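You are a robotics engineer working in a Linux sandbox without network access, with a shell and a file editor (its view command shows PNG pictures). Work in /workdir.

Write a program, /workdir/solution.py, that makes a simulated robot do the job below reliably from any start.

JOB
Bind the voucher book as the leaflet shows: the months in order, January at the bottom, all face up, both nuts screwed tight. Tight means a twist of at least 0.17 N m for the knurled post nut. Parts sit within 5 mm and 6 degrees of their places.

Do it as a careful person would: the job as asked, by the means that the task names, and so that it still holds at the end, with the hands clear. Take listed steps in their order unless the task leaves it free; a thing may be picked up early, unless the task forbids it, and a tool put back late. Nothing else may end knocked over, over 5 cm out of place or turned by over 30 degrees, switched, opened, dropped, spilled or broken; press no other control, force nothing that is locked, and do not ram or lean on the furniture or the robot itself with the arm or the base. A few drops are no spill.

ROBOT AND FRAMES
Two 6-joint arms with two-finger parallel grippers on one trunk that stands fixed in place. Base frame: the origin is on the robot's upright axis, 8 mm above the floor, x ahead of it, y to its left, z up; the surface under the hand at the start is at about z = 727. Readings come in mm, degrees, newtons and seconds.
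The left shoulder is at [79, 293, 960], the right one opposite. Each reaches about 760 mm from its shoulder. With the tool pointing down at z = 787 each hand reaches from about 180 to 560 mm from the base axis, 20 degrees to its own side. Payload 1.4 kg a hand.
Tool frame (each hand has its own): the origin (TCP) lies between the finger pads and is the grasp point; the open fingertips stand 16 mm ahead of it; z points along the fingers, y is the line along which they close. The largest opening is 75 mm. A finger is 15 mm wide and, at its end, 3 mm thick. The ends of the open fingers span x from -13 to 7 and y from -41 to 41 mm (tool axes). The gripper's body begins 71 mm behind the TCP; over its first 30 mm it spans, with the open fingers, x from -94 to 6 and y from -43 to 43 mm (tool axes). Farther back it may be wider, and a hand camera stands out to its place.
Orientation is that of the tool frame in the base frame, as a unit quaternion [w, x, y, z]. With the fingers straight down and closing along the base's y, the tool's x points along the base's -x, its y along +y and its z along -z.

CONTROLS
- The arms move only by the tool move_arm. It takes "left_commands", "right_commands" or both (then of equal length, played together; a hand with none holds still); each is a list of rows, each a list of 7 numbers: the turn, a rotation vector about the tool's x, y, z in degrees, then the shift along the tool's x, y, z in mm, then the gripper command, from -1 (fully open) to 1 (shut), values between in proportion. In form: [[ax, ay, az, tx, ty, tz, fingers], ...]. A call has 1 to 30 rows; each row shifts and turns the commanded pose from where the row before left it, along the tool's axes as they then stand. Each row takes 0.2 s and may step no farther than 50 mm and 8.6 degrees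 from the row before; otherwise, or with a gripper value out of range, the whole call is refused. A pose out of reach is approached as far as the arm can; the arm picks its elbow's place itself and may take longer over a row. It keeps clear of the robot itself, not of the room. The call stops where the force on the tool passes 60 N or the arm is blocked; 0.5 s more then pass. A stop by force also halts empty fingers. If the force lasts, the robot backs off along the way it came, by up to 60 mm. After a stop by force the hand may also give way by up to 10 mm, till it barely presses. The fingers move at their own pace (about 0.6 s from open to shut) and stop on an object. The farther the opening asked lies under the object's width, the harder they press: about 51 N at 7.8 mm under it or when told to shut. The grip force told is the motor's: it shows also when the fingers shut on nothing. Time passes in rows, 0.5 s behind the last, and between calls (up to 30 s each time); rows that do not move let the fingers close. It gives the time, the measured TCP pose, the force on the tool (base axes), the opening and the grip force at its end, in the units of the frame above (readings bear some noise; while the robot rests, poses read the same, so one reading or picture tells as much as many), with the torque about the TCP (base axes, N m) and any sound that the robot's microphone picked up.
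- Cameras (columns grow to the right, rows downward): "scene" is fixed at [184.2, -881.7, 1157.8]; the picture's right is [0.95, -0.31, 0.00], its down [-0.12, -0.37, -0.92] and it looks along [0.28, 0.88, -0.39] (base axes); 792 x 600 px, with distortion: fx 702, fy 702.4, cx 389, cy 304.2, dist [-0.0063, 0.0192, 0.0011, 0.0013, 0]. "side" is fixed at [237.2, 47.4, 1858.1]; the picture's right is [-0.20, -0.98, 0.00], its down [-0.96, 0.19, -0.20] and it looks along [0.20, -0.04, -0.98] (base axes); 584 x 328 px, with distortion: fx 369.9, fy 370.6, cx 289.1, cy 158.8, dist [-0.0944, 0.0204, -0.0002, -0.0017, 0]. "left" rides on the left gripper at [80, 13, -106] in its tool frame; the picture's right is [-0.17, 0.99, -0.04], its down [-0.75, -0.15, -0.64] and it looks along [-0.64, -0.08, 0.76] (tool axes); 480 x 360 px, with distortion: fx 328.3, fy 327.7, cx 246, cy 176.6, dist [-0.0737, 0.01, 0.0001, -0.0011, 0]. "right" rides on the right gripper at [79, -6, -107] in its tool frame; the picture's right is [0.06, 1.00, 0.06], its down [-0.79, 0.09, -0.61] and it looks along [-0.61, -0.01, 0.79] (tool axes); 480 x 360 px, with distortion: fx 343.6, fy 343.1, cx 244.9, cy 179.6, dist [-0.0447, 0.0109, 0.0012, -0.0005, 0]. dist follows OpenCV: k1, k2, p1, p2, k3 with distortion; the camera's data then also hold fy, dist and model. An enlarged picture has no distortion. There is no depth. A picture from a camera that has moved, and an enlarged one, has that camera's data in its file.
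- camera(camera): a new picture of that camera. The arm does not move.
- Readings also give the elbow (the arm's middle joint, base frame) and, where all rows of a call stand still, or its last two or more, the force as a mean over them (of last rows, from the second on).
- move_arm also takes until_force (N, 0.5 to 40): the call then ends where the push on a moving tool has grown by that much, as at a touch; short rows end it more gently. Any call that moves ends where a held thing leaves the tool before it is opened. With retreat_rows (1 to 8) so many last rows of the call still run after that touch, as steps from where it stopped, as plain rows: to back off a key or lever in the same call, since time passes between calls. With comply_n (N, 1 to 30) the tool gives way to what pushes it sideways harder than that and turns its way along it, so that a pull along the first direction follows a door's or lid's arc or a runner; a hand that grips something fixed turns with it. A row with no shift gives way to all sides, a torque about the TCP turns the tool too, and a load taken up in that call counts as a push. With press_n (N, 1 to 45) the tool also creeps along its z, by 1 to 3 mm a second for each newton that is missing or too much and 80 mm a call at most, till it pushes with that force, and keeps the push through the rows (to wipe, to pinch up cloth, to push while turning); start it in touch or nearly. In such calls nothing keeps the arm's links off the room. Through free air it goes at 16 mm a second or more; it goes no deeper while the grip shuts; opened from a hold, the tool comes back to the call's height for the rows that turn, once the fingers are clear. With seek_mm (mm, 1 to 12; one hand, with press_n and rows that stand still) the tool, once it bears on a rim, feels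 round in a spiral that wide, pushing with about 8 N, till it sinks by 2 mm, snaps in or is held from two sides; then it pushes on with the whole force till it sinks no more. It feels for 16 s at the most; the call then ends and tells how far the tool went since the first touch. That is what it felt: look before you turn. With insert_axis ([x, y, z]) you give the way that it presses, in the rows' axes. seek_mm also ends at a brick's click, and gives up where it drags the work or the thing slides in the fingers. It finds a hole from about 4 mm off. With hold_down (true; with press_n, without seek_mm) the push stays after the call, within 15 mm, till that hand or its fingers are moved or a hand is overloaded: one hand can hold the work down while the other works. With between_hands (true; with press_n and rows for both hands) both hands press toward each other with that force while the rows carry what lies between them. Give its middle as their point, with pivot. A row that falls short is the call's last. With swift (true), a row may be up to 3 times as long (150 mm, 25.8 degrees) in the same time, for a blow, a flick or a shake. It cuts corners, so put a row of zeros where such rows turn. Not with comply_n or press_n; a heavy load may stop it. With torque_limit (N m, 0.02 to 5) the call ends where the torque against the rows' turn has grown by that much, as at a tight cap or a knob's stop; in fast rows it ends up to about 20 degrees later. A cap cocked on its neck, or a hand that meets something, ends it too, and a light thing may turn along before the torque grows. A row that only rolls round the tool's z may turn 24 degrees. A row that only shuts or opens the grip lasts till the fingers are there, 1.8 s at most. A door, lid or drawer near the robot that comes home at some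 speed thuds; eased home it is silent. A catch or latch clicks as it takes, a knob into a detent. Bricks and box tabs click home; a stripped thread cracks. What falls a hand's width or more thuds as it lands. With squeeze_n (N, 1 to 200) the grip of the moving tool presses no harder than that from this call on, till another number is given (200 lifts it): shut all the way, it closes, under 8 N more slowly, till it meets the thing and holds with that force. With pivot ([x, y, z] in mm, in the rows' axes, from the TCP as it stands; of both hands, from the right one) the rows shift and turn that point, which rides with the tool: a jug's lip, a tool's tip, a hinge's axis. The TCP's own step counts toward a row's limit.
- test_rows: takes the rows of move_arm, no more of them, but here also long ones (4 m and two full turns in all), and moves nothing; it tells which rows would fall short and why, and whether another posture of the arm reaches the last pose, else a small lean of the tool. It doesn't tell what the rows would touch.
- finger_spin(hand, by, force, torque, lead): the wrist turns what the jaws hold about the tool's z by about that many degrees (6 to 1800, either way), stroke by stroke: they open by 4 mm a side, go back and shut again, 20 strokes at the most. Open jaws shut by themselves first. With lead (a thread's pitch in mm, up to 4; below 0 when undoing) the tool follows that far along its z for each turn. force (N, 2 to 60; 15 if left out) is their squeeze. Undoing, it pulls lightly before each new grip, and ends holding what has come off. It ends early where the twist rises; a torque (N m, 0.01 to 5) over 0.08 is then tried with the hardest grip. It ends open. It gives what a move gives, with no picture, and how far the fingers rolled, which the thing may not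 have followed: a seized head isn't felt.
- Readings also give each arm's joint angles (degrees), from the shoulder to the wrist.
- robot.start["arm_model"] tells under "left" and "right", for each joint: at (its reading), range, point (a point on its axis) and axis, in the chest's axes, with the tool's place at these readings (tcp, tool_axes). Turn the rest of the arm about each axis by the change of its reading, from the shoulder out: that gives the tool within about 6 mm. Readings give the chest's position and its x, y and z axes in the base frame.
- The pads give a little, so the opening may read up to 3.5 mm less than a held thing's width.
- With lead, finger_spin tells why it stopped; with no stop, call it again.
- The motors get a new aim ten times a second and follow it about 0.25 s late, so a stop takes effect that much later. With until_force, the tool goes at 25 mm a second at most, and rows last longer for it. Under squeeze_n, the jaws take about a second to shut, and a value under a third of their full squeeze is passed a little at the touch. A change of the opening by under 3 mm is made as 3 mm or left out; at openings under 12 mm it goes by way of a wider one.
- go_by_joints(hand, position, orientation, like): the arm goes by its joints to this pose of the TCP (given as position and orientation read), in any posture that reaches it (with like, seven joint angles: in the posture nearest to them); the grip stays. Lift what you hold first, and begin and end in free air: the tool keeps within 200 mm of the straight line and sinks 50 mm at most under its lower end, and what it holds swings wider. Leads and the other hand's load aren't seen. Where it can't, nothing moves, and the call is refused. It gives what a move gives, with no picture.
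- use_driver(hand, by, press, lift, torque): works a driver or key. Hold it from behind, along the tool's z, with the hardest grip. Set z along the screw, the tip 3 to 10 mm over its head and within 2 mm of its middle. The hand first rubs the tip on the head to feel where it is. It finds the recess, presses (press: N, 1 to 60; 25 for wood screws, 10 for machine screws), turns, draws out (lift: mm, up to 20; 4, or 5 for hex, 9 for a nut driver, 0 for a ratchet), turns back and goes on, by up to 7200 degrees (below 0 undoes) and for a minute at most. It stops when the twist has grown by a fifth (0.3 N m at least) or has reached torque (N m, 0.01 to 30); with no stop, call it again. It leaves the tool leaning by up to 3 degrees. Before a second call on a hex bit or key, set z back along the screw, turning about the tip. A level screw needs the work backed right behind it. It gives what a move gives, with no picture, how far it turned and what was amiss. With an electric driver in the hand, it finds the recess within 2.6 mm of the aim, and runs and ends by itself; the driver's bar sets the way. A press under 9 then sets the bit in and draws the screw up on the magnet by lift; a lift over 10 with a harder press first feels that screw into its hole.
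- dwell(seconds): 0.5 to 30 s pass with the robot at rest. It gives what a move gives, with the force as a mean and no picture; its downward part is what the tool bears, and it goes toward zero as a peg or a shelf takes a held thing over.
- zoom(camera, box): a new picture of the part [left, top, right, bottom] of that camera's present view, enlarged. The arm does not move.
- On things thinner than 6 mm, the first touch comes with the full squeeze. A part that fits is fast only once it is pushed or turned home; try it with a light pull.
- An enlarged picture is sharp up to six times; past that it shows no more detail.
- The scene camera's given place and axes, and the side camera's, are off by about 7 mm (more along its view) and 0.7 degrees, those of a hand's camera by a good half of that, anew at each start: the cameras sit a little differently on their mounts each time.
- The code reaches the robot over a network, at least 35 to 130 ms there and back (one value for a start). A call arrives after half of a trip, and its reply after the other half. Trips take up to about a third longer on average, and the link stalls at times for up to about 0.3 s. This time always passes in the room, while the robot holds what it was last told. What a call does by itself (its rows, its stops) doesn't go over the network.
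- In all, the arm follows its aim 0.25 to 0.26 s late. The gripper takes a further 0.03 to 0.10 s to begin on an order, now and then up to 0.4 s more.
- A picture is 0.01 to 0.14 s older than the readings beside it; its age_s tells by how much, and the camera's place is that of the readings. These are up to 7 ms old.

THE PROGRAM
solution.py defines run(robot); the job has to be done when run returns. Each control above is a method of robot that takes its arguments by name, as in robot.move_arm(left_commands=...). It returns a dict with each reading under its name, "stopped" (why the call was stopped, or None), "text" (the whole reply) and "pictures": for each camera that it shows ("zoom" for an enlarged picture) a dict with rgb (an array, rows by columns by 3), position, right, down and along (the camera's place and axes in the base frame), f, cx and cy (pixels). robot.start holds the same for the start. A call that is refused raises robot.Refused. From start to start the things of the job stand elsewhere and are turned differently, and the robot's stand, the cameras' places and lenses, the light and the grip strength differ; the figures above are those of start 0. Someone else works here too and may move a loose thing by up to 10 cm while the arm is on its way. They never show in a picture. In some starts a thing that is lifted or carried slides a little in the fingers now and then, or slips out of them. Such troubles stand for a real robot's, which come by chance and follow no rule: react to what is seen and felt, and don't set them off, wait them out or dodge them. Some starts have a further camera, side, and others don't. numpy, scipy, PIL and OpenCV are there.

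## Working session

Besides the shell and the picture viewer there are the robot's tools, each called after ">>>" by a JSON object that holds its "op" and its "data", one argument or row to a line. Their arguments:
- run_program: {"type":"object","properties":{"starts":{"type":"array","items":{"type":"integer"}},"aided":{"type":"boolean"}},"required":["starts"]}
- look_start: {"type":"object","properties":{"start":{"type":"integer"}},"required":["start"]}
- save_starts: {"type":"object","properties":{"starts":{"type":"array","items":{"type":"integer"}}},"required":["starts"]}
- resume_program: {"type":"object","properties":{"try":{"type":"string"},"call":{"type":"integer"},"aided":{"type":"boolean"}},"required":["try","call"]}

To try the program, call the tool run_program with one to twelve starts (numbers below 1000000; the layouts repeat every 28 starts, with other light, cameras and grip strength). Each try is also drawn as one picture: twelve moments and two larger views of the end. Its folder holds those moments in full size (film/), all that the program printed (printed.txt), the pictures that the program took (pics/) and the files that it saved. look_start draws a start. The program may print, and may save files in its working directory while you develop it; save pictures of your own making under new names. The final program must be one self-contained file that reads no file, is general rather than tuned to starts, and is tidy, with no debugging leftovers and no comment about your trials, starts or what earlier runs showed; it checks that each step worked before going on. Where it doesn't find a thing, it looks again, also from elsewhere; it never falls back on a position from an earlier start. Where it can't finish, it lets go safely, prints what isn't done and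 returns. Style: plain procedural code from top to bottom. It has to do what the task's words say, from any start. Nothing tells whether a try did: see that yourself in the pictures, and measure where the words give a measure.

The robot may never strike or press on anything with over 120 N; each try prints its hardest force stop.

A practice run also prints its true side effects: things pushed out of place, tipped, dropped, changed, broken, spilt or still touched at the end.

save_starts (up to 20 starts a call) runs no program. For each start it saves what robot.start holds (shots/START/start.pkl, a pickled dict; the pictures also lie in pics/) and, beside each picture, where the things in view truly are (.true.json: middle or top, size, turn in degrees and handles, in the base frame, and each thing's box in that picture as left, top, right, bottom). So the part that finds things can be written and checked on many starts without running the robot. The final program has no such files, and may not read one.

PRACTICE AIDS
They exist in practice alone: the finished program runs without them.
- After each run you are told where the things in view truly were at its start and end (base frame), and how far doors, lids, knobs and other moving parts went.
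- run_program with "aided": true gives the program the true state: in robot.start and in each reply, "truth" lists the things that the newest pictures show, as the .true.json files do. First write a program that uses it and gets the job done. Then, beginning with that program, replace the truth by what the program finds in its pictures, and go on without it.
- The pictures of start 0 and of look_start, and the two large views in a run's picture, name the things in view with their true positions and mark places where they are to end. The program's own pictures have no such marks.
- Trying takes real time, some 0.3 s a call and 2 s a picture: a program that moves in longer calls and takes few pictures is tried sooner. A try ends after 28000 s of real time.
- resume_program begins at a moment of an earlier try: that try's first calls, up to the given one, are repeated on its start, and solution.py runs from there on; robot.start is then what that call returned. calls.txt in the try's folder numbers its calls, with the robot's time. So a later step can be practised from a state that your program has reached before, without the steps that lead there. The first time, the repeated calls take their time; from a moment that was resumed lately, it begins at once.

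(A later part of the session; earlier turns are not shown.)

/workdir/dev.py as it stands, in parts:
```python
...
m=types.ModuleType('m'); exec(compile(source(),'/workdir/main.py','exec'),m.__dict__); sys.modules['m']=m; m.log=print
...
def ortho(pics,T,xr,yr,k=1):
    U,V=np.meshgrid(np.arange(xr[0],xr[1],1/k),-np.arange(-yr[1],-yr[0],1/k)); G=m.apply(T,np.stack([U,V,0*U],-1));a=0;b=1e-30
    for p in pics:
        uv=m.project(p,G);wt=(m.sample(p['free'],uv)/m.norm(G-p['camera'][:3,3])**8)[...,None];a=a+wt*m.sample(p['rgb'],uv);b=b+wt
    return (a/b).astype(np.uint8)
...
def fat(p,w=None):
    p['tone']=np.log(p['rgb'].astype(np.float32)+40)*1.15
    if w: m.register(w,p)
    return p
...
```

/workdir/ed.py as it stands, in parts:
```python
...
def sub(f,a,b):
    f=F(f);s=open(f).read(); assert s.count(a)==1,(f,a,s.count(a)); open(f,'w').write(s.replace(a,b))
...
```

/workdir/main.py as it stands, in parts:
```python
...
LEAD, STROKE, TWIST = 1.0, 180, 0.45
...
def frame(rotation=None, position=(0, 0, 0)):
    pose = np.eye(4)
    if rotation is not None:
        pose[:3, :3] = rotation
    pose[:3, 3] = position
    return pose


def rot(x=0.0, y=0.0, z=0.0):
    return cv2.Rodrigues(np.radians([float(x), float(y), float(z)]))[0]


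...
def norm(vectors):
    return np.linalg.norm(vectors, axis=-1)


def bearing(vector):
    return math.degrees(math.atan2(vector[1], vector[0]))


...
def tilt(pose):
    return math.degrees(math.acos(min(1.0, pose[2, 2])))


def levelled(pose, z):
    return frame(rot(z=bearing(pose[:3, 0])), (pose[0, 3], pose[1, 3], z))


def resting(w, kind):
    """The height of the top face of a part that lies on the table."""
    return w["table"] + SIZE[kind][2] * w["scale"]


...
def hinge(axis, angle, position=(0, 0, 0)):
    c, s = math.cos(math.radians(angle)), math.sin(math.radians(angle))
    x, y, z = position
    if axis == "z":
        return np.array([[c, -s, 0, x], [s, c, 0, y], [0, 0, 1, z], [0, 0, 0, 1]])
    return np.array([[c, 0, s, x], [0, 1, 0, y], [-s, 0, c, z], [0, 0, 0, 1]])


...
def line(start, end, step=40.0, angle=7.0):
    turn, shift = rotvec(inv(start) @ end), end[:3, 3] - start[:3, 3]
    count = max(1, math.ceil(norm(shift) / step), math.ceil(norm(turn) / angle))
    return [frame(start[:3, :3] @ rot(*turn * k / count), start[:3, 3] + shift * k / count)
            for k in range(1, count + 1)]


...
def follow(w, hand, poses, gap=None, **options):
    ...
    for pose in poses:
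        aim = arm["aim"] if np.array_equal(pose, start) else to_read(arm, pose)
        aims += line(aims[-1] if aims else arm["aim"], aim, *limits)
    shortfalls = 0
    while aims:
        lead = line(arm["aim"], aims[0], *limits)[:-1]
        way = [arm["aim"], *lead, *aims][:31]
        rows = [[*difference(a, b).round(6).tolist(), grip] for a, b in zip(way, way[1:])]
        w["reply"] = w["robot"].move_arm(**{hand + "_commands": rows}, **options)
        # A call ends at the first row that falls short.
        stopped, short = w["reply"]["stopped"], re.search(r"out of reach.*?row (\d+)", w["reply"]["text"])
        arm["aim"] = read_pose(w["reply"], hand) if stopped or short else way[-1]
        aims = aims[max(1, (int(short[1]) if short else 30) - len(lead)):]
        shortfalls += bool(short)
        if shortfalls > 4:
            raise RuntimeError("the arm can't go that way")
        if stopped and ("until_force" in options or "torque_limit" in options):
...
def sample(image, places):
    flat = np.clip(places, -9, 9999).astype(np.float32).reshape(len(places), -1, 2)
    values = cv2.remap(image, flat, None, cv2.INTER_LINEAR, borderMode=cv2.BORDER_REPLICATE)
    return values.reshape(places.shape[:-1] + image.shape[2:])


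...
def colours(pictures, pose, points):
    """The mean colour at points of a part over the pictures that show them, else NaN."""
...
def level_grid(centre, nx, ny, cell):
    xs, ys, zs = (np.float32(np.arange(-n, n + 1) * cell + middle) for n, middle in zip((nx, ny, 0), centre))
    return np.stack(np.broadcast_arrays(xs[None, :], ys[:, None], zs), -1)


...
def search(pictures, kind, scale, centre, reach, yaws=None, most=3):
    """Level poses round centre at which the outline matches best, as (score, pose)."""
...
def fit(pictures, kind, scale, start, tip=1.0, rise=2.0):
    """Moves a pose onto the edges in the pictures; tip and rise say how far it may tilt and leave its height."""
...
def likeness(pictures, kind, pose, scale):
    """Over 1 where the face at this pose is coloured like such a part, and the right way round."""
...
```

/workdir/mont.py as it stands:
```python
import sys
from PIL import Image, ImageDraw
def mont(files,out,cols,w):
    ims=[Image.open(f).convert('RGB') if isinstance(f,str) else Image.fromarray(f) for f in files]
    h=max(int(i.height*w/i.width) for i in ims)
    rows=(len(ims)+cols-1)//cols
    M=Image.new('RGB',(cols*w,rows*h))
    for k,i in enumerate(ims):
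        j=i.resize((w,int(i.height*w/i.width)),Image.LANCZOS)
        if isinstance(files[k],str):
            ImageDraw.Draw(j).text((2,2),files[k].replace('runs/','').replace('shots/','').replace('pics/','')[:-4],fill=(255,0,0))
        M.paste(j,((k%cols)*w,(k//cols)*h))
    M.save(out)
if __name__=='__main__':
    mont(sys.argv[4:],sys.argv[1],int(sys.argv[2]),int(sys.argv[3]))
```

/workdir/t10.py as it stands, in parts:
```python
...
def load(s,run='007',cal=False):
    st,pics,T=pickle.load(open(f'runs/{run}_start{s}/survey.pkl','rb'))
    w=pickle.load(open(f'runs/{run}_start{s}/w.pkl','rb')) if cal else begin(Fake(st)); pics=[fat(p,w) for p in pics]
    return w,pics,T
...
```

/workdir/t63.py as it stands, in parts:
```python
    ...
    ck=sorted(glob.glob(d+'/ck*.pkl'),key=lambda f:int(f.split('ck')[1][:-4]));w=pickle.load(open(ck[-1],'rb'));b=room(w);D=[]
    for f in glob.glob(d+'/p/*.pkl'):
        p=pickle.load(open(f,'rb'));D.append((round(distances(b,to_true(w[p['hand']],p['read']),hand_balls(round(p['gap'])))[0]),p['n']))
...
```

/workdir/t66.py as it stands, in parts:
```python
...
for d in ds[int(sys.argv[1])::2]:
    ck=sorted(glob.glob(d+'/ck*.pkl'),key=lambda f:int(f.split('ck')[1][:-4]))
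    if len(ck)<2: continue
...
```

View /workdir/v/a.jpg

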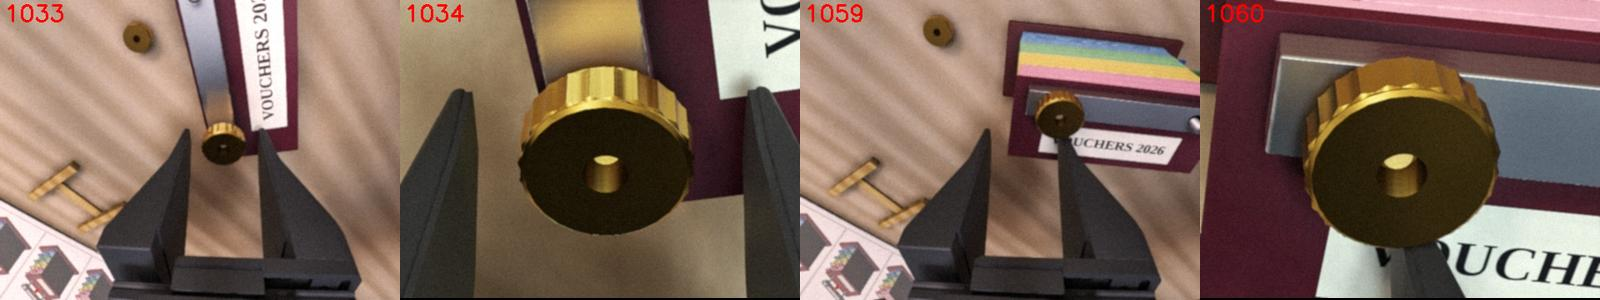

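```bash
cd /workdir; for s in 29 35; do grep -A4 '^TWIST' runs/049_start$s/log.txt | grep -E 'camera \{|TWIST' | tr '\n' ' ' | sed 's/camera {[^}]*}//g'; echo; done; ./P 049_start29 1033,1034,1059,1060,1091,1092,1093,1094,1124,1125,1126,1127 4 400; cat tight_test.py | head -50
```

```text
TWIST 0.33 119   #1059  TWIST 0.32 119   #1095  TWIST 0.41 119   #1128  TWIST 0.22 119   #1174  TWIST 0.29 119   #1210  TWIST 0.37 119   #1242  TWIST 0.2 119   #1284  TWIST 0.56 14 
TWIST 0.41 119   #904  TWIST 0.37 119   #936  TWIST 0.48 56 TWIST 0.37 119   #1089  TWIST 0.4 119   #1122  TWIST 0.47 91 TWIST 0.63 119 
import sys; sys.path.insert(0,'/workdir')
from harness import *
from m import *
def run(robot):
    w=from_ck(robot,'025_start7',909);R=w['robot'];arm=w['left']
    def brief():
        R.camera(camera='left');log('T',[(t['centre'],t['yaw'],t['tilt']) for t in R.last if 'nut' in t['name'] or 'back' in t['name']],round(wrap(bearing(here(w,'left')[:3,0])-bearing(at(0)[:3,0])),1),round(time.time()-T0))
    top=np.array([337.3,147.3,854])
    def at(turn,dz=0): return nut_pose(w,top+(5-dz)*UP,turn)
    follow(w,'left',[at(t) for t in (80,60,50,50)],37,swift=True);brief()
    follow(w,'left',[at(50)]*2,0,squeeze_n=200);brief()
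    dz=0
    for i in range(8):
        dz+=1.5;follow(w,'left',[at(50,dz)])
        if w['reply']['left_wrist_force'][2]>22: break
    for t in range(44,-30,-6):
        follow(w,'left',[at(t,dz)]);brief()
    follow(w,'left',[at(t+6,0)]*2,37);brief()
```

View /workdir/v/a.jpg

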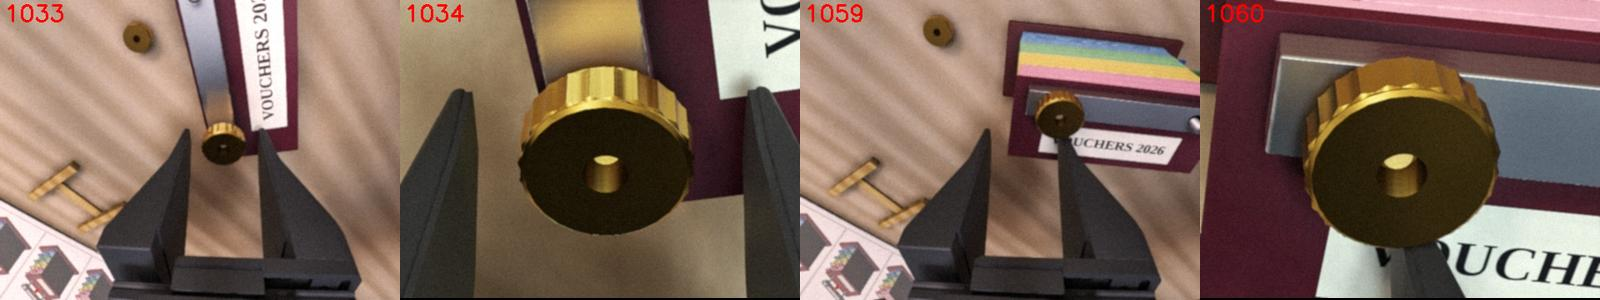

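```bash
cd /workdir; cat > t80.py <<'E'
from dev import *
for d in sorted(glob.glob('runs/04[359]_start*')):
    L=open(d+'/log.txt').read()
    cks=re.findall(r"^CK (\d+) \('(first nut|second nut)",L,re.M)
    out=[]
    for n,name in cks[:4]:
        w=pickle.load(open(f'{d}/ck{n}.pkl','rb'));b=w['parts']['back'];out.append((name[0],*b[:2,3].round().astype(int).tolist(),round(m.bearing(b[:3,0]))))
    tw=[]
    for blk in re.findall(r"squeeze_n': 200\}[^\n]*\n((?:  #[^\n]*n=1 [^\n]*\n)+)TWIST",L):
        tw.append(' '.join(f"{float(a):.0f}/{float(b)*100:.0f}" for a,b in re.findall(r"F=\[[^,]*,[^,]*, ([^\]]*)\] M=\[[^,]*,[^,]*, ([^\]]*)\]",blk)[:10]))
    print(d[5:],out);[print('     ',t) for t in tw[:3]]
E
python t80.py
```

```text
043_start1 [('f', 293, 59, -106), ('s', 295, 59, -106), ('f', 296, 59, -106)]
      13/3 17/5 21/-1 17/36 15/23 16/15 16/39 14/46
      10/1 17/4 15/31 14/54
      9/5 19/5 16/33 15/21 13/30 12/47
043_start10 []
043_start2 [('f', 295, 62, -120), ('s', 295, 61, -120), ('s', 292, 61, -120), ('s', 292, 61, -120)]
      10/8 18/10 15/39 15/52
043_start4 [('f', 316, 181, -106), ('s', 315, 181, -106), ('f', 317, 184, -106)]
      13/1 18/-2 19/22 18/32 19/39 13/32 13/17 10/37 9/59
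      13/1 22/1 19/16 16/30 14/45 14/36 11/29 11/19 10/37 9/43
      9/4 22/1 18/11 15/25 17/52
043_start5 [('f', 307, 119, -120), ('s', 307, 119, -120), ('f', 309, 118, -120)]
      12/4 17/9 15/5 14/39 13/97
      14/-3 17/-6 15/11 15/62
      12/-1 19/-3 15/68
043_start6 [('f', 332, 242, -106), ('s', 331, 238, -106), ('s', 332, 235, -106), ('s', 332, 235, -106)]
      13/5 16/4 21/2 18/18 14/13 12/42 11/47
043_start8 [('f', 296, 59, -105), ('s', 296, 58, -105), ('s', 296, 58, -105), ('s', 296, 66, -124)]
      10/3 15/4 20/3 20/17 19/45 19/49
      10/0 16/2 18/-1 16/11 16/50
043_start9 []
045_start10 [('f', 294, 61, -105), ('s', 293, 62, -106), ('f', 293, 61, -105)]
      13/3 18/0 16/41 14/30 14/29 14/48
      12/1 14/-11 21/-7 19/24 18/17 15/45 16/49
      15/-2 19/3 16/44 14/30 14/32 16/45 11/62
045_start11 [('f', 390, 302, -105), ('s', 395, 299, -106), ('f', 384, 300, -115)]
      10/8 17/8 14/16 12/17 11/45 10/29 10/14 11/44 12/47
      13/2 18/-4 17/20 16/51
      10/2 17/-1 21/0 16/24 17/46
045_start12 [('f', 299, 90, -105), ('s', 301, 89, -106), ('f', 298, 91, -111)]
      13/3 19/1 17/16 18/25 17/57
      11/1 18/-1 15/20 14/50
      12/-11 20/-9 17/53
045_start13 [('f', 326, 244, -105), ('s', 328, 243, -106), ('f', 328, 243, -106)]
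      13/8 21/1 17/15 16/70
      12/-1 20/0 21/15 20/19 19/70
      17/-2 13/59
045_start14 [('f', 312, 151, -122), ('s', 315, 150, -122), ('f', 316, 151, -123)]
      12/2 17/-4 16/20 16/84
      11/2 18/-1 17/76
      11/3 16/-8 21/-9 18/59
045_start15 [('f', 292, 62, -105), ('s', 292, 60, -106), ('f', 284, 60, -112)]
      11/5 19/-2 19/20 18/22 15/80
      13/7 15/4 19/-1 18/20 17/64
      12/11 18/6 14/54
045_start16 [('f', 324, 179, -120), ('s', 323, 177, -120), ('s', 315, 184, -131), ('s', 314, 183, -131)]
      12/0 18/-1 16/35 13/27 14/45 13/44 11/46
045_start17 [('f', 327, 242, -75), ('s', 331, 242, -76), ('f', 328, 240, -76)]
      14/-3 20/0 16/30 15/17 16/43 13/54
      14/-2 16/0 21/-2 19/13 15/21 13/40 12/53
      12/3 20/2 16/28 15/18 15/40 12/56
045_start19 [('f', 333, 267, -106), ('s', 350, 257, -106), ('s', 343, 264, -115), ('f', 345, 260, -116)]
      11/-1 20/-1 19/18 18/37 14/53
      14/9 20/10 18/13 18/17 18/38 15/27 15/42 13/63
      12/7 20/5 16/24 16/39 15/43 13/42 14/34 13/36 14/61
045_start9 []
049_start16 [('f', 321, 178, -120), ('f', 323, 176, -121), ('s', 324, 177, -120), ('f', 322, 173, -122)]
      12/-1 19/-3 17/43 17/59
      11/5 18/-5 17/39 16/49
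      11/6 18/-6 13/24 11/34 12/48
049_start28 [('f', 298, 88, -120), ('s', 300, 90, -121), ('f', 294, 96, -132)]
      8/7 19/4 20/14 18/21 18/63
      12/-3 19/-7 15/22 15/63
      11/5 18/0 17/69
049_start29 [('f', 299, 26, -117), ('f', 272, 28, -118), ('s', 179, 69, -94), ('s', 176, 65, -89)]
      9/-5 15/4 20/-6 17/23 15/22 15/23 15/29 14/27 14/25 15/29
      10/1 17/2 19/-1 17/24 15/29 14/23 15/25 14/24 14/27 14/25
      10/0 16/0 21/-7 18/18 17/21 16/21 16/25 16/21 16/30 14/26
049_start31 []
049_start33 [('f', 306, 123, -121), ('s', 307, 121, -122), ('f', 305, 121, -123)]
      12/7 20/7 19/11 20/12 15/45 15/32 16/30 14/51
      12/-1 19/2 17/17 17/37 15/22 13/32 14/64
      14/1 19/-4 16/18 13/39 13/60
049_start35 [('f', 304, 121, -120), ('s', 302, 123, -120), ('s', 339, 108, -54), ('f', 307, 104, -54)]
      10/9 19/6 19/33 18/34 16/22 15/31 16/29 15/29 16/31 17/32
      14/4 18/-2 18/17 16/36 17/39 18/32 17/40 16/32 17/30 17/35
      14/5 19/-1 17/17 16/32 15/29 14/34 16/39 19/33 18/45 17/48
049_start36 [('f', 296, 58, -105), ('s', 296, 59, -105), ('s', 289, 62, -112), ('f', 291, 62, -112)]
      12/-1 16/1 21/-9 17/12 21/18 15/41 15/82
      10/-2 18/-4 14/18 12/44 12/76
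      10/4 18/0 14/90
049_start42 [('f', 309, 151, -120), ('s', 310, 151, -120), ('s', 309, 152, -120), ('f', 310, 151, -120)]
      11/-8 18/-13 18/23 17/47
      13/-1 19/-6 19/22 16/31 17/52
      13/-2 18/-5 19/82
049_start46 [('f', 325, 241, -105), ('s', 326, 241, -105), ('s', 325, 241, -105), ('f', 326, 241, -105)]
      15/6 20/6 19/29 18/41 15/31 14/6 12/35 13/55
      13/3 20/0 15/12 17/26 14/44 12/44 9/32 10/11 9/42 7/53
      14/3 20/-1 17/46
049_start9 [('f', 327, 243, -105), ('s', 328, 243, -106), ('f', 328, 241, -106)]
      14/-1 19/-1 19/13 20/55
      13/1 20/-1 20/12 20/58
      13/5 21/0 20/48
```

```bash
cd /workdir; cat > t81.py <<'E'
from dev import *
d='runs/049_start31'
w=pickle.load(open(f'{d}/ck670.pkl','rb'));p=fat(pickle.load(open(f'{d}/p/672.pkl','rb')),w)
last=w['parts']['bar'];print(last[:3,3],m.bearing(last[:3,0]),m.tilt(last),w['table'],w['scale'],w['parts']['rack'][:3,3])
for lift in (last[2,3]-m.resting(w,'bar'),-3,0,5,10,15):
    c=(*last[:2,3],m.resting(w,'bar')+lift)
    for sc,pose in m.search([p],'bar',w['scale'],c,40,m.bearing(last[:3,0])+np.arange(-24,25,3),5):
        r=m.fit([p],'bar',w['scale'],pose,3,3)
        print(round(lift,1),round(sc,2),pose[:3,3],'->',r['pose'][:3,3],round(r['score'],2),r['groups'],round(m.likeness([p],'bar',r['pose'],w['scale']),2))
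E
python t81.py; grep -n 'SEEN bar' runs/049_start31/log.txt | head; grep -h 'SEEN bar' runs/04[359]_start*/log.txt | awk '{print $3}' | sort -n | uniq -c | awk '{printf "%s:%s ",$2,$1}'
```

```text
[619.81 191.57 742.53] -100.84075318909917 1.215352480533541 725.483575742944 0.9750273892443326 [581.1  203.72 737.18]
9.2 0.65 [619.81 193.57 742.53] -> [620.24 192.98 743.5 ] 0.66 [0.97 0.92 0.89 0.13 0.94 0.94] 1.42
9.2 0.4 [623.81 205.57 742.53] -> [622.89 207.69 743.2 ] 0.36 [0.41 0.18 0.81 0.08 0.29 0.04] 1.41
9.2 0.39 [617.81 179.57 742.53] -> [618.15 178.88 742.08] 0.4 [0.02 0.74 0.83 0.21 0.06 0.17] 1.42
9.2 0.34 [625.81 219.57 742.53] -> [624.82 217.69 742.46] 0.31 [0.03 0.09 0.69 0.07 0.44 0.04] 1.41
9.2 0.31 [615.81 167.57 742.53] -> [616.19 167.37 741.88] 0.36 [0.03 0.05 0.75 0.26 0.04 0.13] 1.42
-3 0.52 [623.81 189.57 730.28] -> [623.34 190.32 731.13] 0.78 [0.   0.16 0.91 0.98 0.26 0.94] 1.42
-3 0.43 [625.81 201.57 730.28] -> [625.84 202.7  730.11] 0.6 [0.01 0.13 0.82 0.92 0.22 0.01] 1.41
-3 0.36 [627.81 213.57 730.28] -> [627.02 211.   731.03] 0.6 [0.42 0.   0.76 0.87 0.35 0.03] 1.41
-3 0.34 [619.81 173.57 730.28] -> [620.75 175.34 731.08] 0.58 [0.03 0.4  0.83 0.8  0.04 0.18] 1.42
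-3 0.31 [629.81 225.57 730.28] -> [629.83 225.82 730.49] 0.53 [0.09 0.02 0.68 0.79 0.29 0.06] 1.4
0 0.5 [623.81 195.57 733.28] -> [623.41 194.91 733.68] 0.79 [0.01 0.54 0.89 0.95 0.94 0.34] 1.42
0 0.37 [621.81 181.57 733.28] -> [621.19 181.01 733.02] 0.61 [0.05 0.73 0.85 0.9  0.04 0.02] 1.42
0 0.35 [625.81 209.57 733.28] -> [626.43 210.71 732.99] 0.6 [0.4  0.08 0.78 0.87 0.27 0.04] 1.41
0 0.32 [627.81 221.57 733.28] -> [628.15 220.5  733.01] 0.53 [0.05 0.14 0.71 0.77 0.3  0.03] 1.4
0 0.31 [611.81 189.57 733.28] -> [611.3  191.07 733.15] 0.34 [0.31 0.4  0.26 0.21 0.24 0.94] 1.21
5 0.65 [621.81 193.57 738.28] -> [620.4  192.88 742.88] 0.65 [0.97 0.73 0.89 0.18 0.81 0.94] 1.42
5 0.39 [619.81 181.57 738.28] -> [619.57 179.69 737.78] 0.56 [0.1  0.73 0.83 0.74 0.06 0.03] 1.42
5 0.39 [625.81 213.57 738.28] -> [625.22 211.79 737.87] 0.57 [0.43 0.1  0.81 0.79 0.23 0.03] 1.41
5 0.33 [617.81 169.57 738.28] -> [618.24 171.32 737.33] 0.52 [0.01 0.   0.78 0.7  0.07 0.24] 1.42
5 0.3 [627.81 225.57 738.28] -> [628.16 226.54 736.91] 0.48 [0.08 0.07 0.68 0.69 0.17 0.06] 1.44
10 0.67 [619.81 193.57 743.28] -> [620.21 193.   743.6 ] 0.66 [0.97 0.92 0.89 0.13 0.94 0.94] 1.42
10 0.39 [623.81 205.57 743.28] -> [622.84 207.71 743.42] 0.36 [0.41 0.18 0.81 0.08 0.29 0.04] 1.41
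10 0.39 [617.81 179.57 743.28] -> [618.05 178.85 742.38] 0.39 [0.02 0.74 0.83 0.16 0.06 0.24] 1.43
10 0.34 [625.81 221.57 743.28] -> [625.57 222.05 742.78] 0.28 [0.05 0.07 0.7  0.06 0.19 0.04] 1.41
10 0.32 [615.81 167.57 743.28] -> [616.02 167.57 742.56] 0.32 [0.03 0.02 0.75 0.16 0.03 0.13] 1.43
15 0.65 [619.81 193.57 748.28] -> [620.09 193.09 744.09] 0.66 [0.97 0.74 0.89 0.13 0.94 1.  ] 1.42
15 0.41 [621.81 205.57 748.28] -> [621.93 207.38 746.19] 0.34 [0.2  0.17 0.78 0.09 0.25 0.04] 1.42
15 0.36 [617.81 181.57 748.28] -> [616.96 178.69 745.92] 0.33 [0.03 0.4  0.81 0.08 0.08 0.07] 1.42
15 0.36 [623.81 217.57 748.28] -> [622.07 215.19 750.31] 0.38 [0.24 0.06 0.72 0.21 0.43 0.03] 1.41
15 0.33 [615.81 169.57 748.28] -> [615.68 173.34 747.09] 0.35 [0.02 0.53 0.78 0.13 0.06 0.23] 1.42
961:SEEN bar 0.78 [ -0.03  -0.01   0.49   0.32   3.69 -11.39]
988:SEEN bar 0.76 [  -0.11    0.12   91.01 -135.64   81.74   10.07]
991:SEEN bar 0.75 [   0.93    4.91  -19.67 -124.06   13.3   -12.43]
996:SEEN bar 0.8 [  0.7   -2.35  -9.92  -1.01 176.49 -17.76]
1004:SEEN bar 0.7 [  -0.32   -0.16    6.11  -85.38 -134.13   -3.08]
0.7:1 0.71:1 0.75:2 0.76:1 0.77:1 0.78:2 0.79:1 0.8:2 0.83:1 0.84:1 0.85:2 0.86:1 0.87:2 0.88:2 0.89:3 0.9:10 0.91:5 0.92:8 0.93:7 0.94:8 0.95:8 0.96:10 0.97:12 0.98:8 0.99:8 1.0:4 
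```

```bash
cd /workdir; f=runs/049_start35/log.txt; n=$(grep -n 'MISHAP' $f | head -1 | cut -d: -f1); sed -n "$((n-16)),$((n+14))p" $f | sed 's/  */ /g; s/move_arm //; s/M=\[[^]]*\]//' | cut -c1-200
cat > t82.py <<'E'
from dev import *
ims=[]
for d in sorted(glob.glob('runs/04[59]_start*'))[:20]:
    cks=sorted(int(re.findall(r'ck(\d+)',f)[0]) for f in glob.glob(d+'/ck*.pkl'))
    w=pickle.load(open(f'{d}/ck{cks[1]}.pkl','rb'))
    pics=[pickle.load(open(f,'rb')) for f in glob.glob(d+'/p/*.pkl') if int(os.path.basename(f)[:-4])<=cks[1]]
    for h in m.HANDS: w[h].setdefault('stand',np.eye(4))
    pics=[fat(p,w) for p in pics]
    if 'rack' not in w['parts']: print(d,'no rack');continue
    T=m.levelled(w['parts']['rack'],w['table'])
    im=ortho(pics,T,(-320,320),(-120,280),0.5).copy()
    cv2.line(im,(0,80),(320,80),(255,0,0),1);cv2.putText(im,d[9:],(5,190),0,.5,(255,0,0),1);ims.append(im)
mont(ims,'v/a.jpg',5,320)
E
python t82.py
```

```text
 #181 t=335.2 l n=13 p=[619.2, 445.3, 805.5] F=[0.3, -0.1, 0.8]  gap=75.0 grip=0.0 
 #182 camera {'camera': 'left'}
SEEN February 0.91 [ 1.61 0.27 -18.53 10.57 -10.34 0.84]
SEEN November 0.9 [-0.6 -0.88 -0.27 -0.55 0.2 2.58]
STEP February push left
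 #183 t=338.0 l n=3 {'squeeze_n': 200} p=[619.8, 445.3, 804.8] F=[-2.47, -1.39, 0.85]  gap=0.0 grip=45.1 
 #184 t=344.8 l n=30 p=[595.5, 386.5, 759.8] F=[-1.7, -0.1, -1.5]  gap=0.0 grip=45.7 
 #185 t=346.6 l n=6 p=[619.0, 375.1, 770.4] F=[3.7, 0.4, -1.3]  gap=0.0 grip=45.3 
 #186 t=347.4 l n=1 p=[621.2, 374.9, 758.1] F=[-2.4, 0.0, 0.9]  gap=0.0 grip=45.7 
 #187 t=348.5 l n=3 p=[619.4, 375.7, 739.5] F=[-5.9, -0.8, 4.6]  gap=0.0 grip=45.2 
 #188 t=349.5 l n=2 p=[619.4, 378.2, 739.3] F=[-9.6, -1.5, 6.7]  gap=0.0 grip=45.3 
 #189 t=350.6 l n=3 p=[620.7, 378.3, 739.3] F=[-12.0, -3.6, 11.3]  gap=0.0 grip=45.5 
 #190 t=351.8 l n=3 p=[621.7, 378.4, 739.0] F=[-17.4, -4.8, 18.5]  gap=0.0 grip=45.3 
 #191 t=353.0 l n=3 p=[623.2, 379.5, 739.4] F=[-20.0, -6.2, 25.2]  gap=0.0 grip=45.7 
 #192 t=354.1 l n=4 p=[619.9, 380.4, 743.7] F=[-16.0, -8.1, 33.6]  gap=0.0 grip=45.8 {'left hand out of reach, approached as far as the arm can': 'row 3 (row 3: the arm is stretched; short by 4.0 mm a
 #193 t=355.3 l n=2 p=[610.3, 379.1, 742.1] F=[-4.1, -3.8, 14.2]  gap=0.2 grip=1.6 stopped in row 2 (left hand): the force on the tool passed its limit at 69 N (the readings are from after the stop); 
MISHAP stopped in row 2 (left hand): the force on the tool passed its limit at 69 N (the readings are from after the stop); the commanded pose is now the measured one
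 #194 t=356.5 l n=3 p=[618.8, 381.4, 783.6] F=[-0.2, -0.4, -1.4]  gap=0.0 grip=0.0 {'stops so far': '1, the hardest at 69 N'}
 #195 t=357.2 r n=1 p=[259.8, -407.0, 965.2] F=[0.49, 0.0, 0.14]  gap=70.0 grip=0.1 {'stops so far': '1, the hardest at 69 N'}
CK 195 ('February',) 982
 #196 t=359.9 l n=6 p=[658.4, 419.2, 791.7] F=[4.2, -0.6, -2.2]  gap=74.8 grip=0.0 {'stops so far': '1, the hardest at 69 N'}
 #197 camera {'camera': 'left'}
SEEN February 0.95 [ -0.17 0.23 -31.94 -16.42 -23.56 1.44]
STEP February push left
 #198 t=363.2 l n=3 {'squeeze_n': 200} p=[658.9, 420.0, 792.0] F=[-0.43, 0.39, -0.28]  gap=0.0 grip=43.5 {'stops so far': '1, the hardest at 69 N'}
 #199 t=365.0 l n=6 p=[624.5, 375.6, 768.8] F=[4.7, 1.5, -1.2]  gap=0.0 grip=43.5 {'stops so far': '1, the hardest at 69 N'}
 #200 t=365.8 l n=1 p=[622.8, 375.1, 756.5] F=[-2.6, -0.3, 1.6]  gap=0.0 grip=43.5 {'stops so far': '1, the hardest at 69 N'}
 #201 t=367.0 l n=3 p=[623.4, 374.7, 740.2] F=[0.7, -0.6, 0.2]  gap=0.0 grip=43.5 {'stops so far': '1, the hardest at 69 N'}
 #202 t=368.0 l n=2 p=[630.9, 377.9, 739.8] F=[-5.5, -1.7, 1.1]  gap=0.0 grip=43.4 {'stops so far': '1, the hardest at 69 N'}
 #203 t=368.9 l n=2 p=[639.5, 378.7, 741.3] F=[-3.7, -1.3, -0.6]  gap=0.0 grip=43.2 {'stops so far': '1, the hardest at 69 N'}
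 #204 t=369.9 l n=2 p=[648.6, 379.3, 741.4] F=[-6.0, -0.4, 0.6]  gap=0.0 grip=43.6 {'stops so far': '1, the hardest at 69 N'}
```

View /workdir/v/a.jpg

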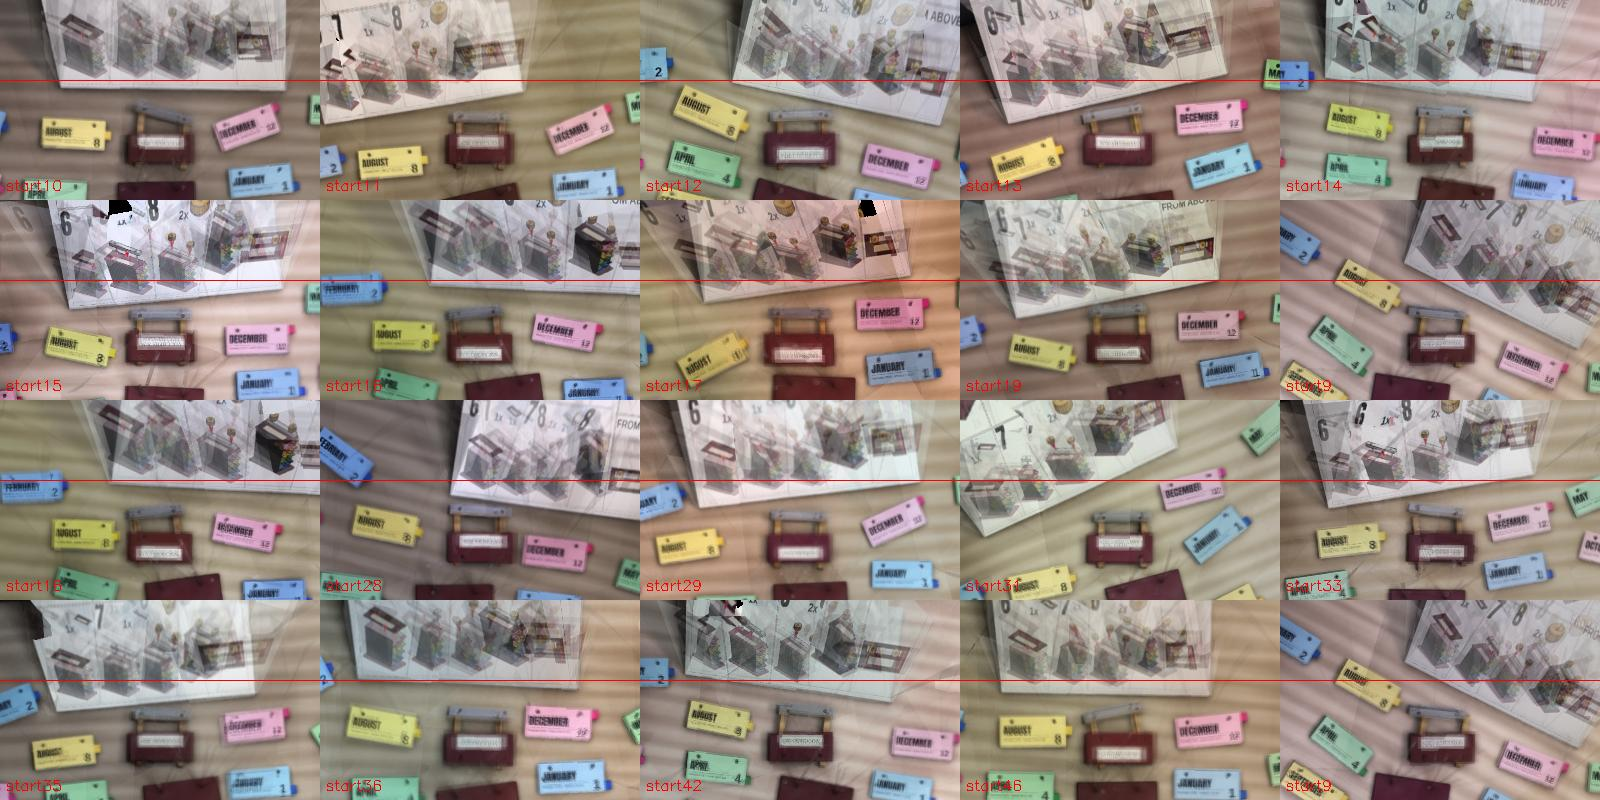

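```bash
cd /workdir; cat ed.py; cat > t83.py <<'E'
from dev import *
from m import *
import m
def find_leaflet(w,pictures):
    cell,half=5.0,54
    grid=level_grid((740,80,w["table"]),30+half,56+half,cell)
    white=np.log(colours(pictures,np.eye(4),grid.reshape(-1,3)).min(1)+20).reshape(grid.shape[:2])
    white=np.float32(np.nan_to_num(white-np.nanmedian(white)))
    found=[]
    for yaw in range(-130,-50,2):
        x,y,_=np.moveaxis(level_grid((0,0,0),half,half,cell)@rot(z=yaw),-1,0)
        sheet=(abs(x)<225)&(abs(y-15)<15)
        table=(abs(x)<255)&(abs(y-5)<25)&~sheet
        _,score,_,(j,i)=cv2.minMaxLoc(cv2.matchTemplate(white,np.float32(sheet/sheet.sum()-table/table.sum()),cv2.TM_CCORR))
        found.append((score,hinge("z",yaw,grid[i+half,j+half])))
    return max(found,key=lambda r:r[0])
ims=[]
for d in sorted(glob.glob('runs/04[359]_start*')):
    cks=sorted(int(re.findall(r'ck(\d+)',f)[0]) for f in glob.glob(d+'/ck*.pkl'))
    if len(cks)<2: continue
    w=pickle.load(open(f'{d}/ck{cks[1]}.pkl','rb'))
    pics=[pickle.load(open(f,'rb')) for f in glob.glob(d+'/p/*.pkl') if int(os.path.basename(f)[:-4])<=cks[1]]
    for h in m.HANDS: w[h].setdefault('stand',np.eye(4))
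    pics=[fat(p,w) for p in pics]
    t=time.time();sc,T=find_leaflet(w,pics);t=time.time()-t
    sharp=[ortho(pics,T@frame(rot(x=a)),(-200,200),(20,160),0.4).std() for a in range(40,76,4)]
    print(d[5:],round(sc,2),T[:3,3],round(bearing(T[:3,0])),40+4*np.argmax(sharp),round(t,1))
    im=ortho(pics,T,(-320,320),(-140,120),0.4).copy()
    cv2.rectangle(im,(38,-2),(218,48),(255,0,0),1);cv2.putText(im,d[9:],(5,100),0,.4,(255,0,0),1);ims.append(im)
mont(ims,'v/a.jpg',6,256)
E
python t83.py
```

```text
import re
def sub(f,a,b):
    f=F(f);s=open(f).read(); assert s.count(a)==1,(f,a,s.count(a)); open(f,'w').write(s.replace(a,b))
def F(f):
    import glob
    return glob.glob(f'/workdir/src/{f}_*.py')[0] if len(f)==1 else f
def func(f,name,new):
    f=F(f);s=open(f).read(); i=s.index(f'\ndef {name}(')+1; mm=re.search(r'\n\n\n(?=\S)',s[i:]); j=i+mm.start() if mm else len(s.rstrip('\n'))
    open(f,'w').write(s[:i]+new.strip('\n')+s[j:] if new else s[:i]+s[j+3:])Traceback (most recent call last):
  File "/workdir/t83.py", line 25, in <module>
    t=time.time();sc,T=find_leaflet(w,pics);t=time.time()-t
                       ~~~~~~~~~~~~^^^^^^^^
  File "/workdir/t83.py", line 7, in find_leaflet
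    white=np.log(colours(pictures,np.eye(4),grid.reshape(-1,3)).min(1)+20).reshape(grid.shape[:2])
                 ~~~~~~~^^^^^^^^^^^^^^^^^^^^^^^^^^^^^^^^^^^^^^^
  File "/workdir/main.py", line 366, in colours
    weight = (sample(picture["free"], places) > 0.99)[:, None] / norm(picture["camera"][:3, 3] - pose[:3, 3]) ** 4
              ~~~~~~^^^^^^^^^^^^^^^^^^^^^^^^^
  File "/workdir/main.py", line 313, in sample
    values = cv2.remap(image, flat, None, cv2.INTER_LINEAR, borderMode=cv2.BORDER_REPLICATE)
cv2.error: OpenCV(4.12.0) /io/opencv/modules/imgproc/src/imgwarp.cpp:1713: error: (-215:Assertion failed) dst.cols < SHRT_MAX && dst.rows < SHRT_MAX && src.cols < SHRT_MAX && src.rows < SHRT_MAX in function 'remap'
```

View /workdir/v/a.jpg

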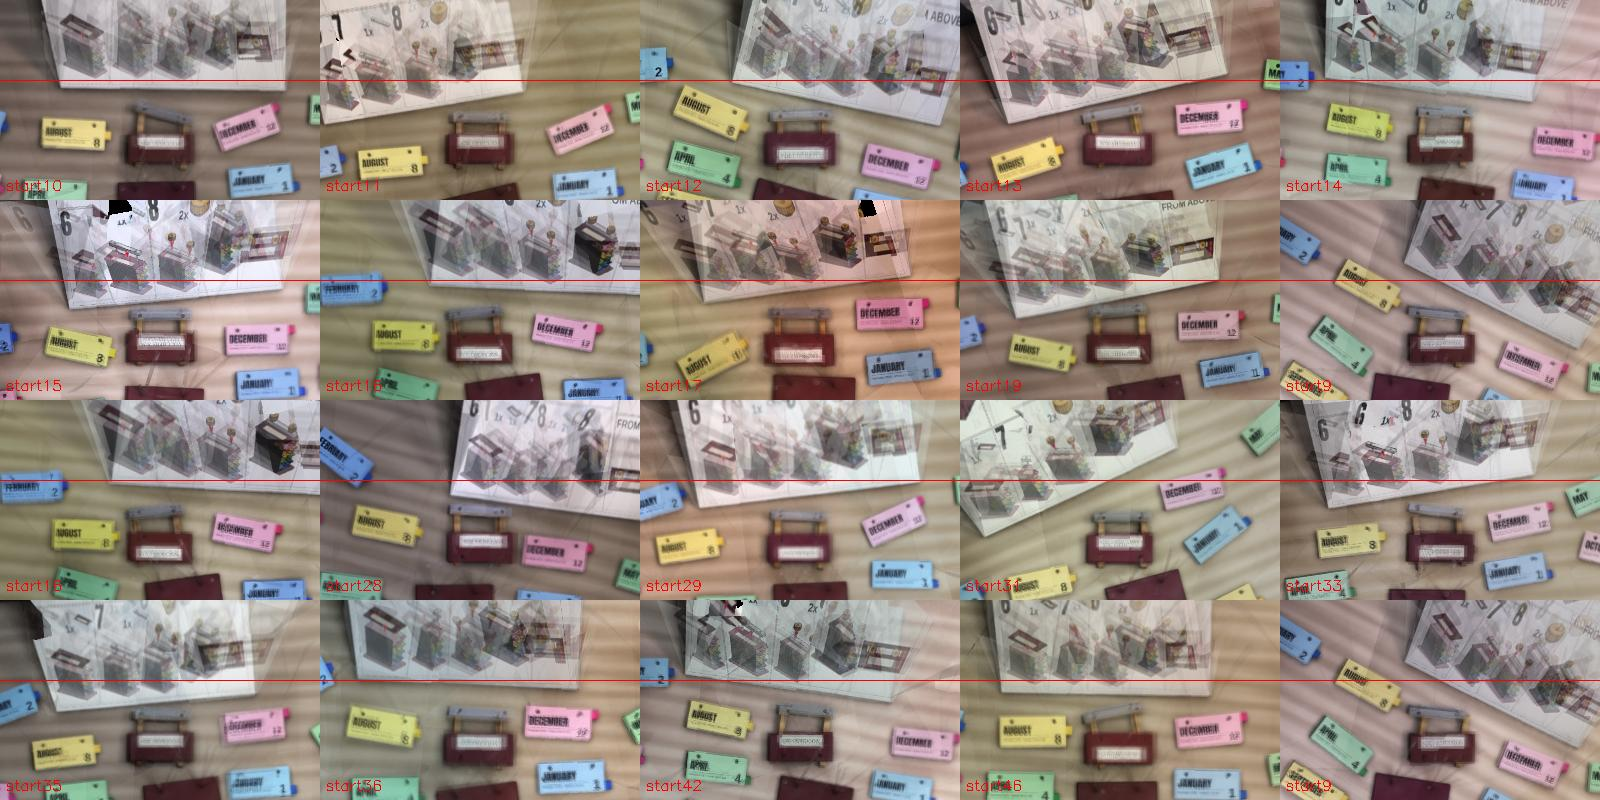

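```bash
cd /workdir; python - <<'E'
from ed import *
sub('c','> 0.99)[:, None] / norm','> 0.99)[..., None] / norm')
sub('t83.py','white=np.log(colours(pictures,np.eye(4),grid.reshape(-1,3)).min(1)+20).reshape(grid.shape[:2])','c=np.array([740,80,w["table"]]);white=np.log(colours(pictures,frame(None,c),grid-c).min(2)+20)')
E
python t83.py
```

```text
043_start1 0.52 [705.    20.   730.32] -90 64 0.2
043_start2 0.36 [735.   125.   742.25] -94 68 0.2
043_start4 0.42 [740.   60.  740.8] -88 68 0.2
043_start5 0.41 [745.   340.   741.84] -118 72 0.2
043_start6 0.36 [ 810.   -185.    731.62] -54 72 0.3
043_start8 0.5 [715.    55.   736.28] -94 68 0.2
045_start10 0.65 [740.    55.   724.91] -92 64 0.2
045_start11 0.59 [735.   180.   733.85] -90 64 0.2
045_start12 0.41 [730.   -50.   720.12] -92 64 0.2
045_start13 0.57 [725.   -10.   722.54] -96 64 0.2
045_start14 0.39 [740.   320.   728.91] -130 60 0.2
045_start15 0.35 [715.   190.   737.02] -76 60 0.2
045_start16 0.43 [ 705.   -200.    726.06] -102 64 0.2
045_start17 0.35 [ 705.   -135.    746.31] -104 68 0.2
045_start19 0.52 [ 710.   -145.    722.41] -102 64 0.2
045_start9 0.3 [735.   -25.   734.44] -56 68 0.2
049_start16 0.44 [ 710.   -200.    725.91] -102 64 0.2
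049_start28 0.52 [ 750.   -115.    727.66] -86 64 0.2
049_start29 0.53 [705.    25.   728.13] -90 64 0.2
049_start31 0.41 [690.   260.   725.48] -76 64 0.2
049_start33 0.47 [700.  225.  743.5] -74 64 0.2
049_start35 0.49 [740.   125.   726.78] -82 72 0.2
049_start36 0.39 [720.    60.   736.18] -94 68 0.2
049_start42 0.45 [825.   305.   732.97] -128 72 0.2
049_start46 0.42 [740.    45.   727.38] -90 68 0.2
049_start9 0.3 [735.   -25.   735.72] -56 68 0.2
```

View /workdir/v/a.jpg

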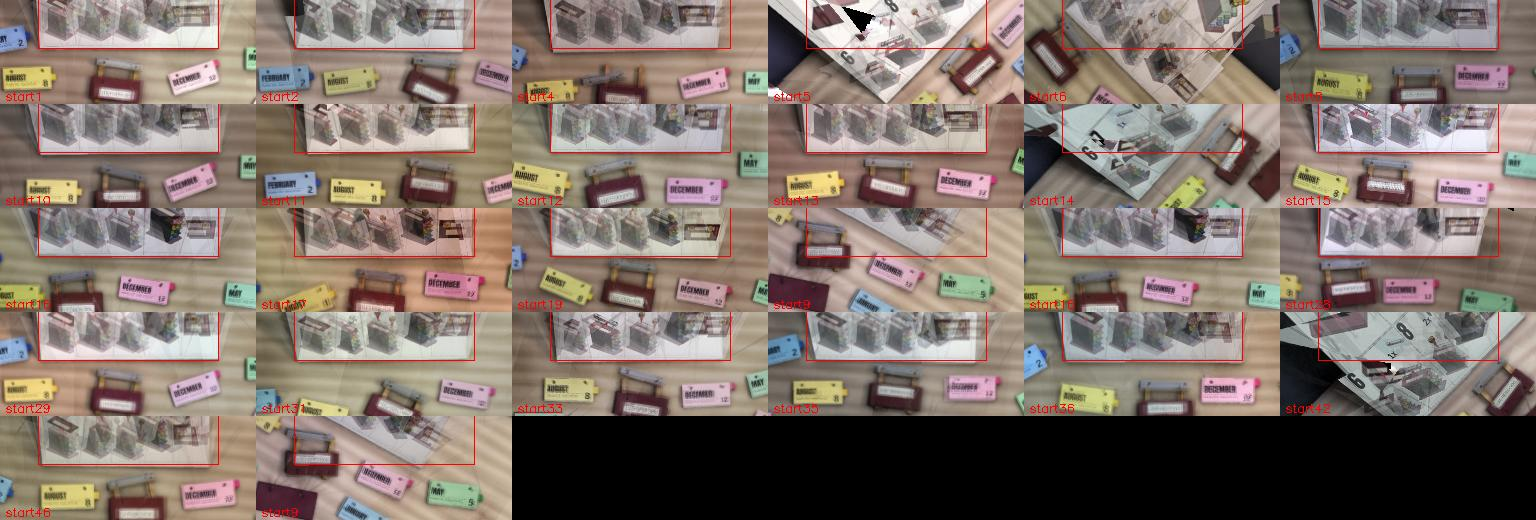

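```bash
cd /workdir; python - <<'E'
s=open('t83.py').read()
i=s.index('def find_leaflet');j=s.index('ims=[]')
s=s[:i]+'''def find_leaflet(w,pictures):
    cell,half,middle=3.0,200,np.array([740,30,w["table"]])
    white=np.float32(np.log(colours(pictures,frame(None,middle),level_grid((0,0,0),half,half,cell)).min(2)+20))
    found=[]
    for yaw in range(-130,-50):
        grid=level_grid((0,0,0),180,50,cell)@rot(z=yaw).T
        rows=sample(white,grid[...,:2]/cell+half)
        sums=np.cumsum(np.nan_to_num(np.clip(rows[4:]-rows[:-4],0,0.2))-0.12,1)
        gains=sums-np.minimum.accumulate(sums,1)
        i,j=np.unravel_index(gains.argmax(),gains.shape)
        found.append((gains[i,j],yaw,grid[i+2,sums[i,:j+1].argmin()],grid[i+2,j]))
    score,yaw,a,b=max(found,key=lambda r:r[0])
    print('   other',max(f[0] for f in found if abs(f[1]-yaw)>6).round(1),end=' ')
    return score,hinge("z",yaw,middle+(a+b)/2),norm(b-a)/2
'''+s[j:]
s=s.replace('sc,T=find','sc,T,hw=find').replace('(38,-2),(218,48)','(int(128-.4*hw),-2),(int(128+.4*hw),48)').replace('round(t,1))','round(2*hw),round(t,1))')
open('t83.py','w').write(s)
E
python t83.py
```

```text
   other 5.3 043_start1 13.37 [702.72 102.86 730.32] -89 64 621 0.8
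   other 3.8 043_start2 11.27 [736.53 140.47 742.25] -96 68 423 0.9
   other 5.0 043_start4 12.76 [738.65 -64.54 740.8 ] -89 64 705 0.8
   other 4.5 043_start5 11.27 [700.   232.66 741.84] -73 64 423 0.8
   other 4.6 043_start6 10.4 [ 728.08 -141.01  731.62] -98 64 390 0.8
   other 4.5 043_start8 13.97 [709.05 -13.97 736.28] -95 68 591 0.8
   other 5.8 045_start10 12.64 [737.08  31.65 724.91] -93 64 519 0.8
   other 4.6 045_start11 11.46 [743.   183.   733.85] -90 68 438 0.9
   other 7.6 045_start12 11.53 [732.77 -40.38 720.12] -91 64 435 0.8
   other 4.8 045_start13 13.0 [717.12 -57.87 722.54] -97 64 564 0.8
   other 3.7 045_start14 10.77 [703.8  220.18 728.91] -81 68 423 0.9
   other 4.5 045_start15 11.44 [713.79 210.22 737.02] -77 64 429 0.8
   other 6.0 045_start16 12.53 [ 706.02 -202.01  726.06] -102 64 480 0.8
   other 7.4 045_start17 11.16 [ 702.43 -146.06  746.31] -103 64 420 0.8
   other 5.2 045_start19 11.72 [727.29 -51.74 722.41] -103 60 657 0.9
   other 4.5 045_start9 10.43 [761.8   90.63 734.44] -85 64 393 0.9
   other 5.8 049_start16 12.63 [ 712.2  -201.79  725.91] -102 64 483 0.8
   other 5.1 049_start28 10.97 [ 748.4  -130.28  727.66] -87 64 477 0.7
   other 4.2 049_start29 13.33 [706.04 -24.92 728.13] -91 64 561 0.8
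   other 5.3 049_start31 11.54 [692.13 271.6  725.48] -76 64 438 0.8
   other 5.0 049_start33 11.31 [701.07 231.06 743.5 ] -74 64 426 0.8
   other 5.2 049_start35 12.16 [745.34  65.25 726.78] -84 64 549 0.8
   other 3.9 049_start36 14.03 [711.52 -20.21 736.18] -95 64 615 0.7
   other 4.0 049_start42 11.85 [719.05 151.35 732.97] -83 68 558 0.9
   other 5.1 049_start46 11.67 [741.07  91.49 727.38] -91 68 501 0.8
   other 4.8 049_start9 10.45 [764.79  90.89 735.72] -85 68 393 0.8
```

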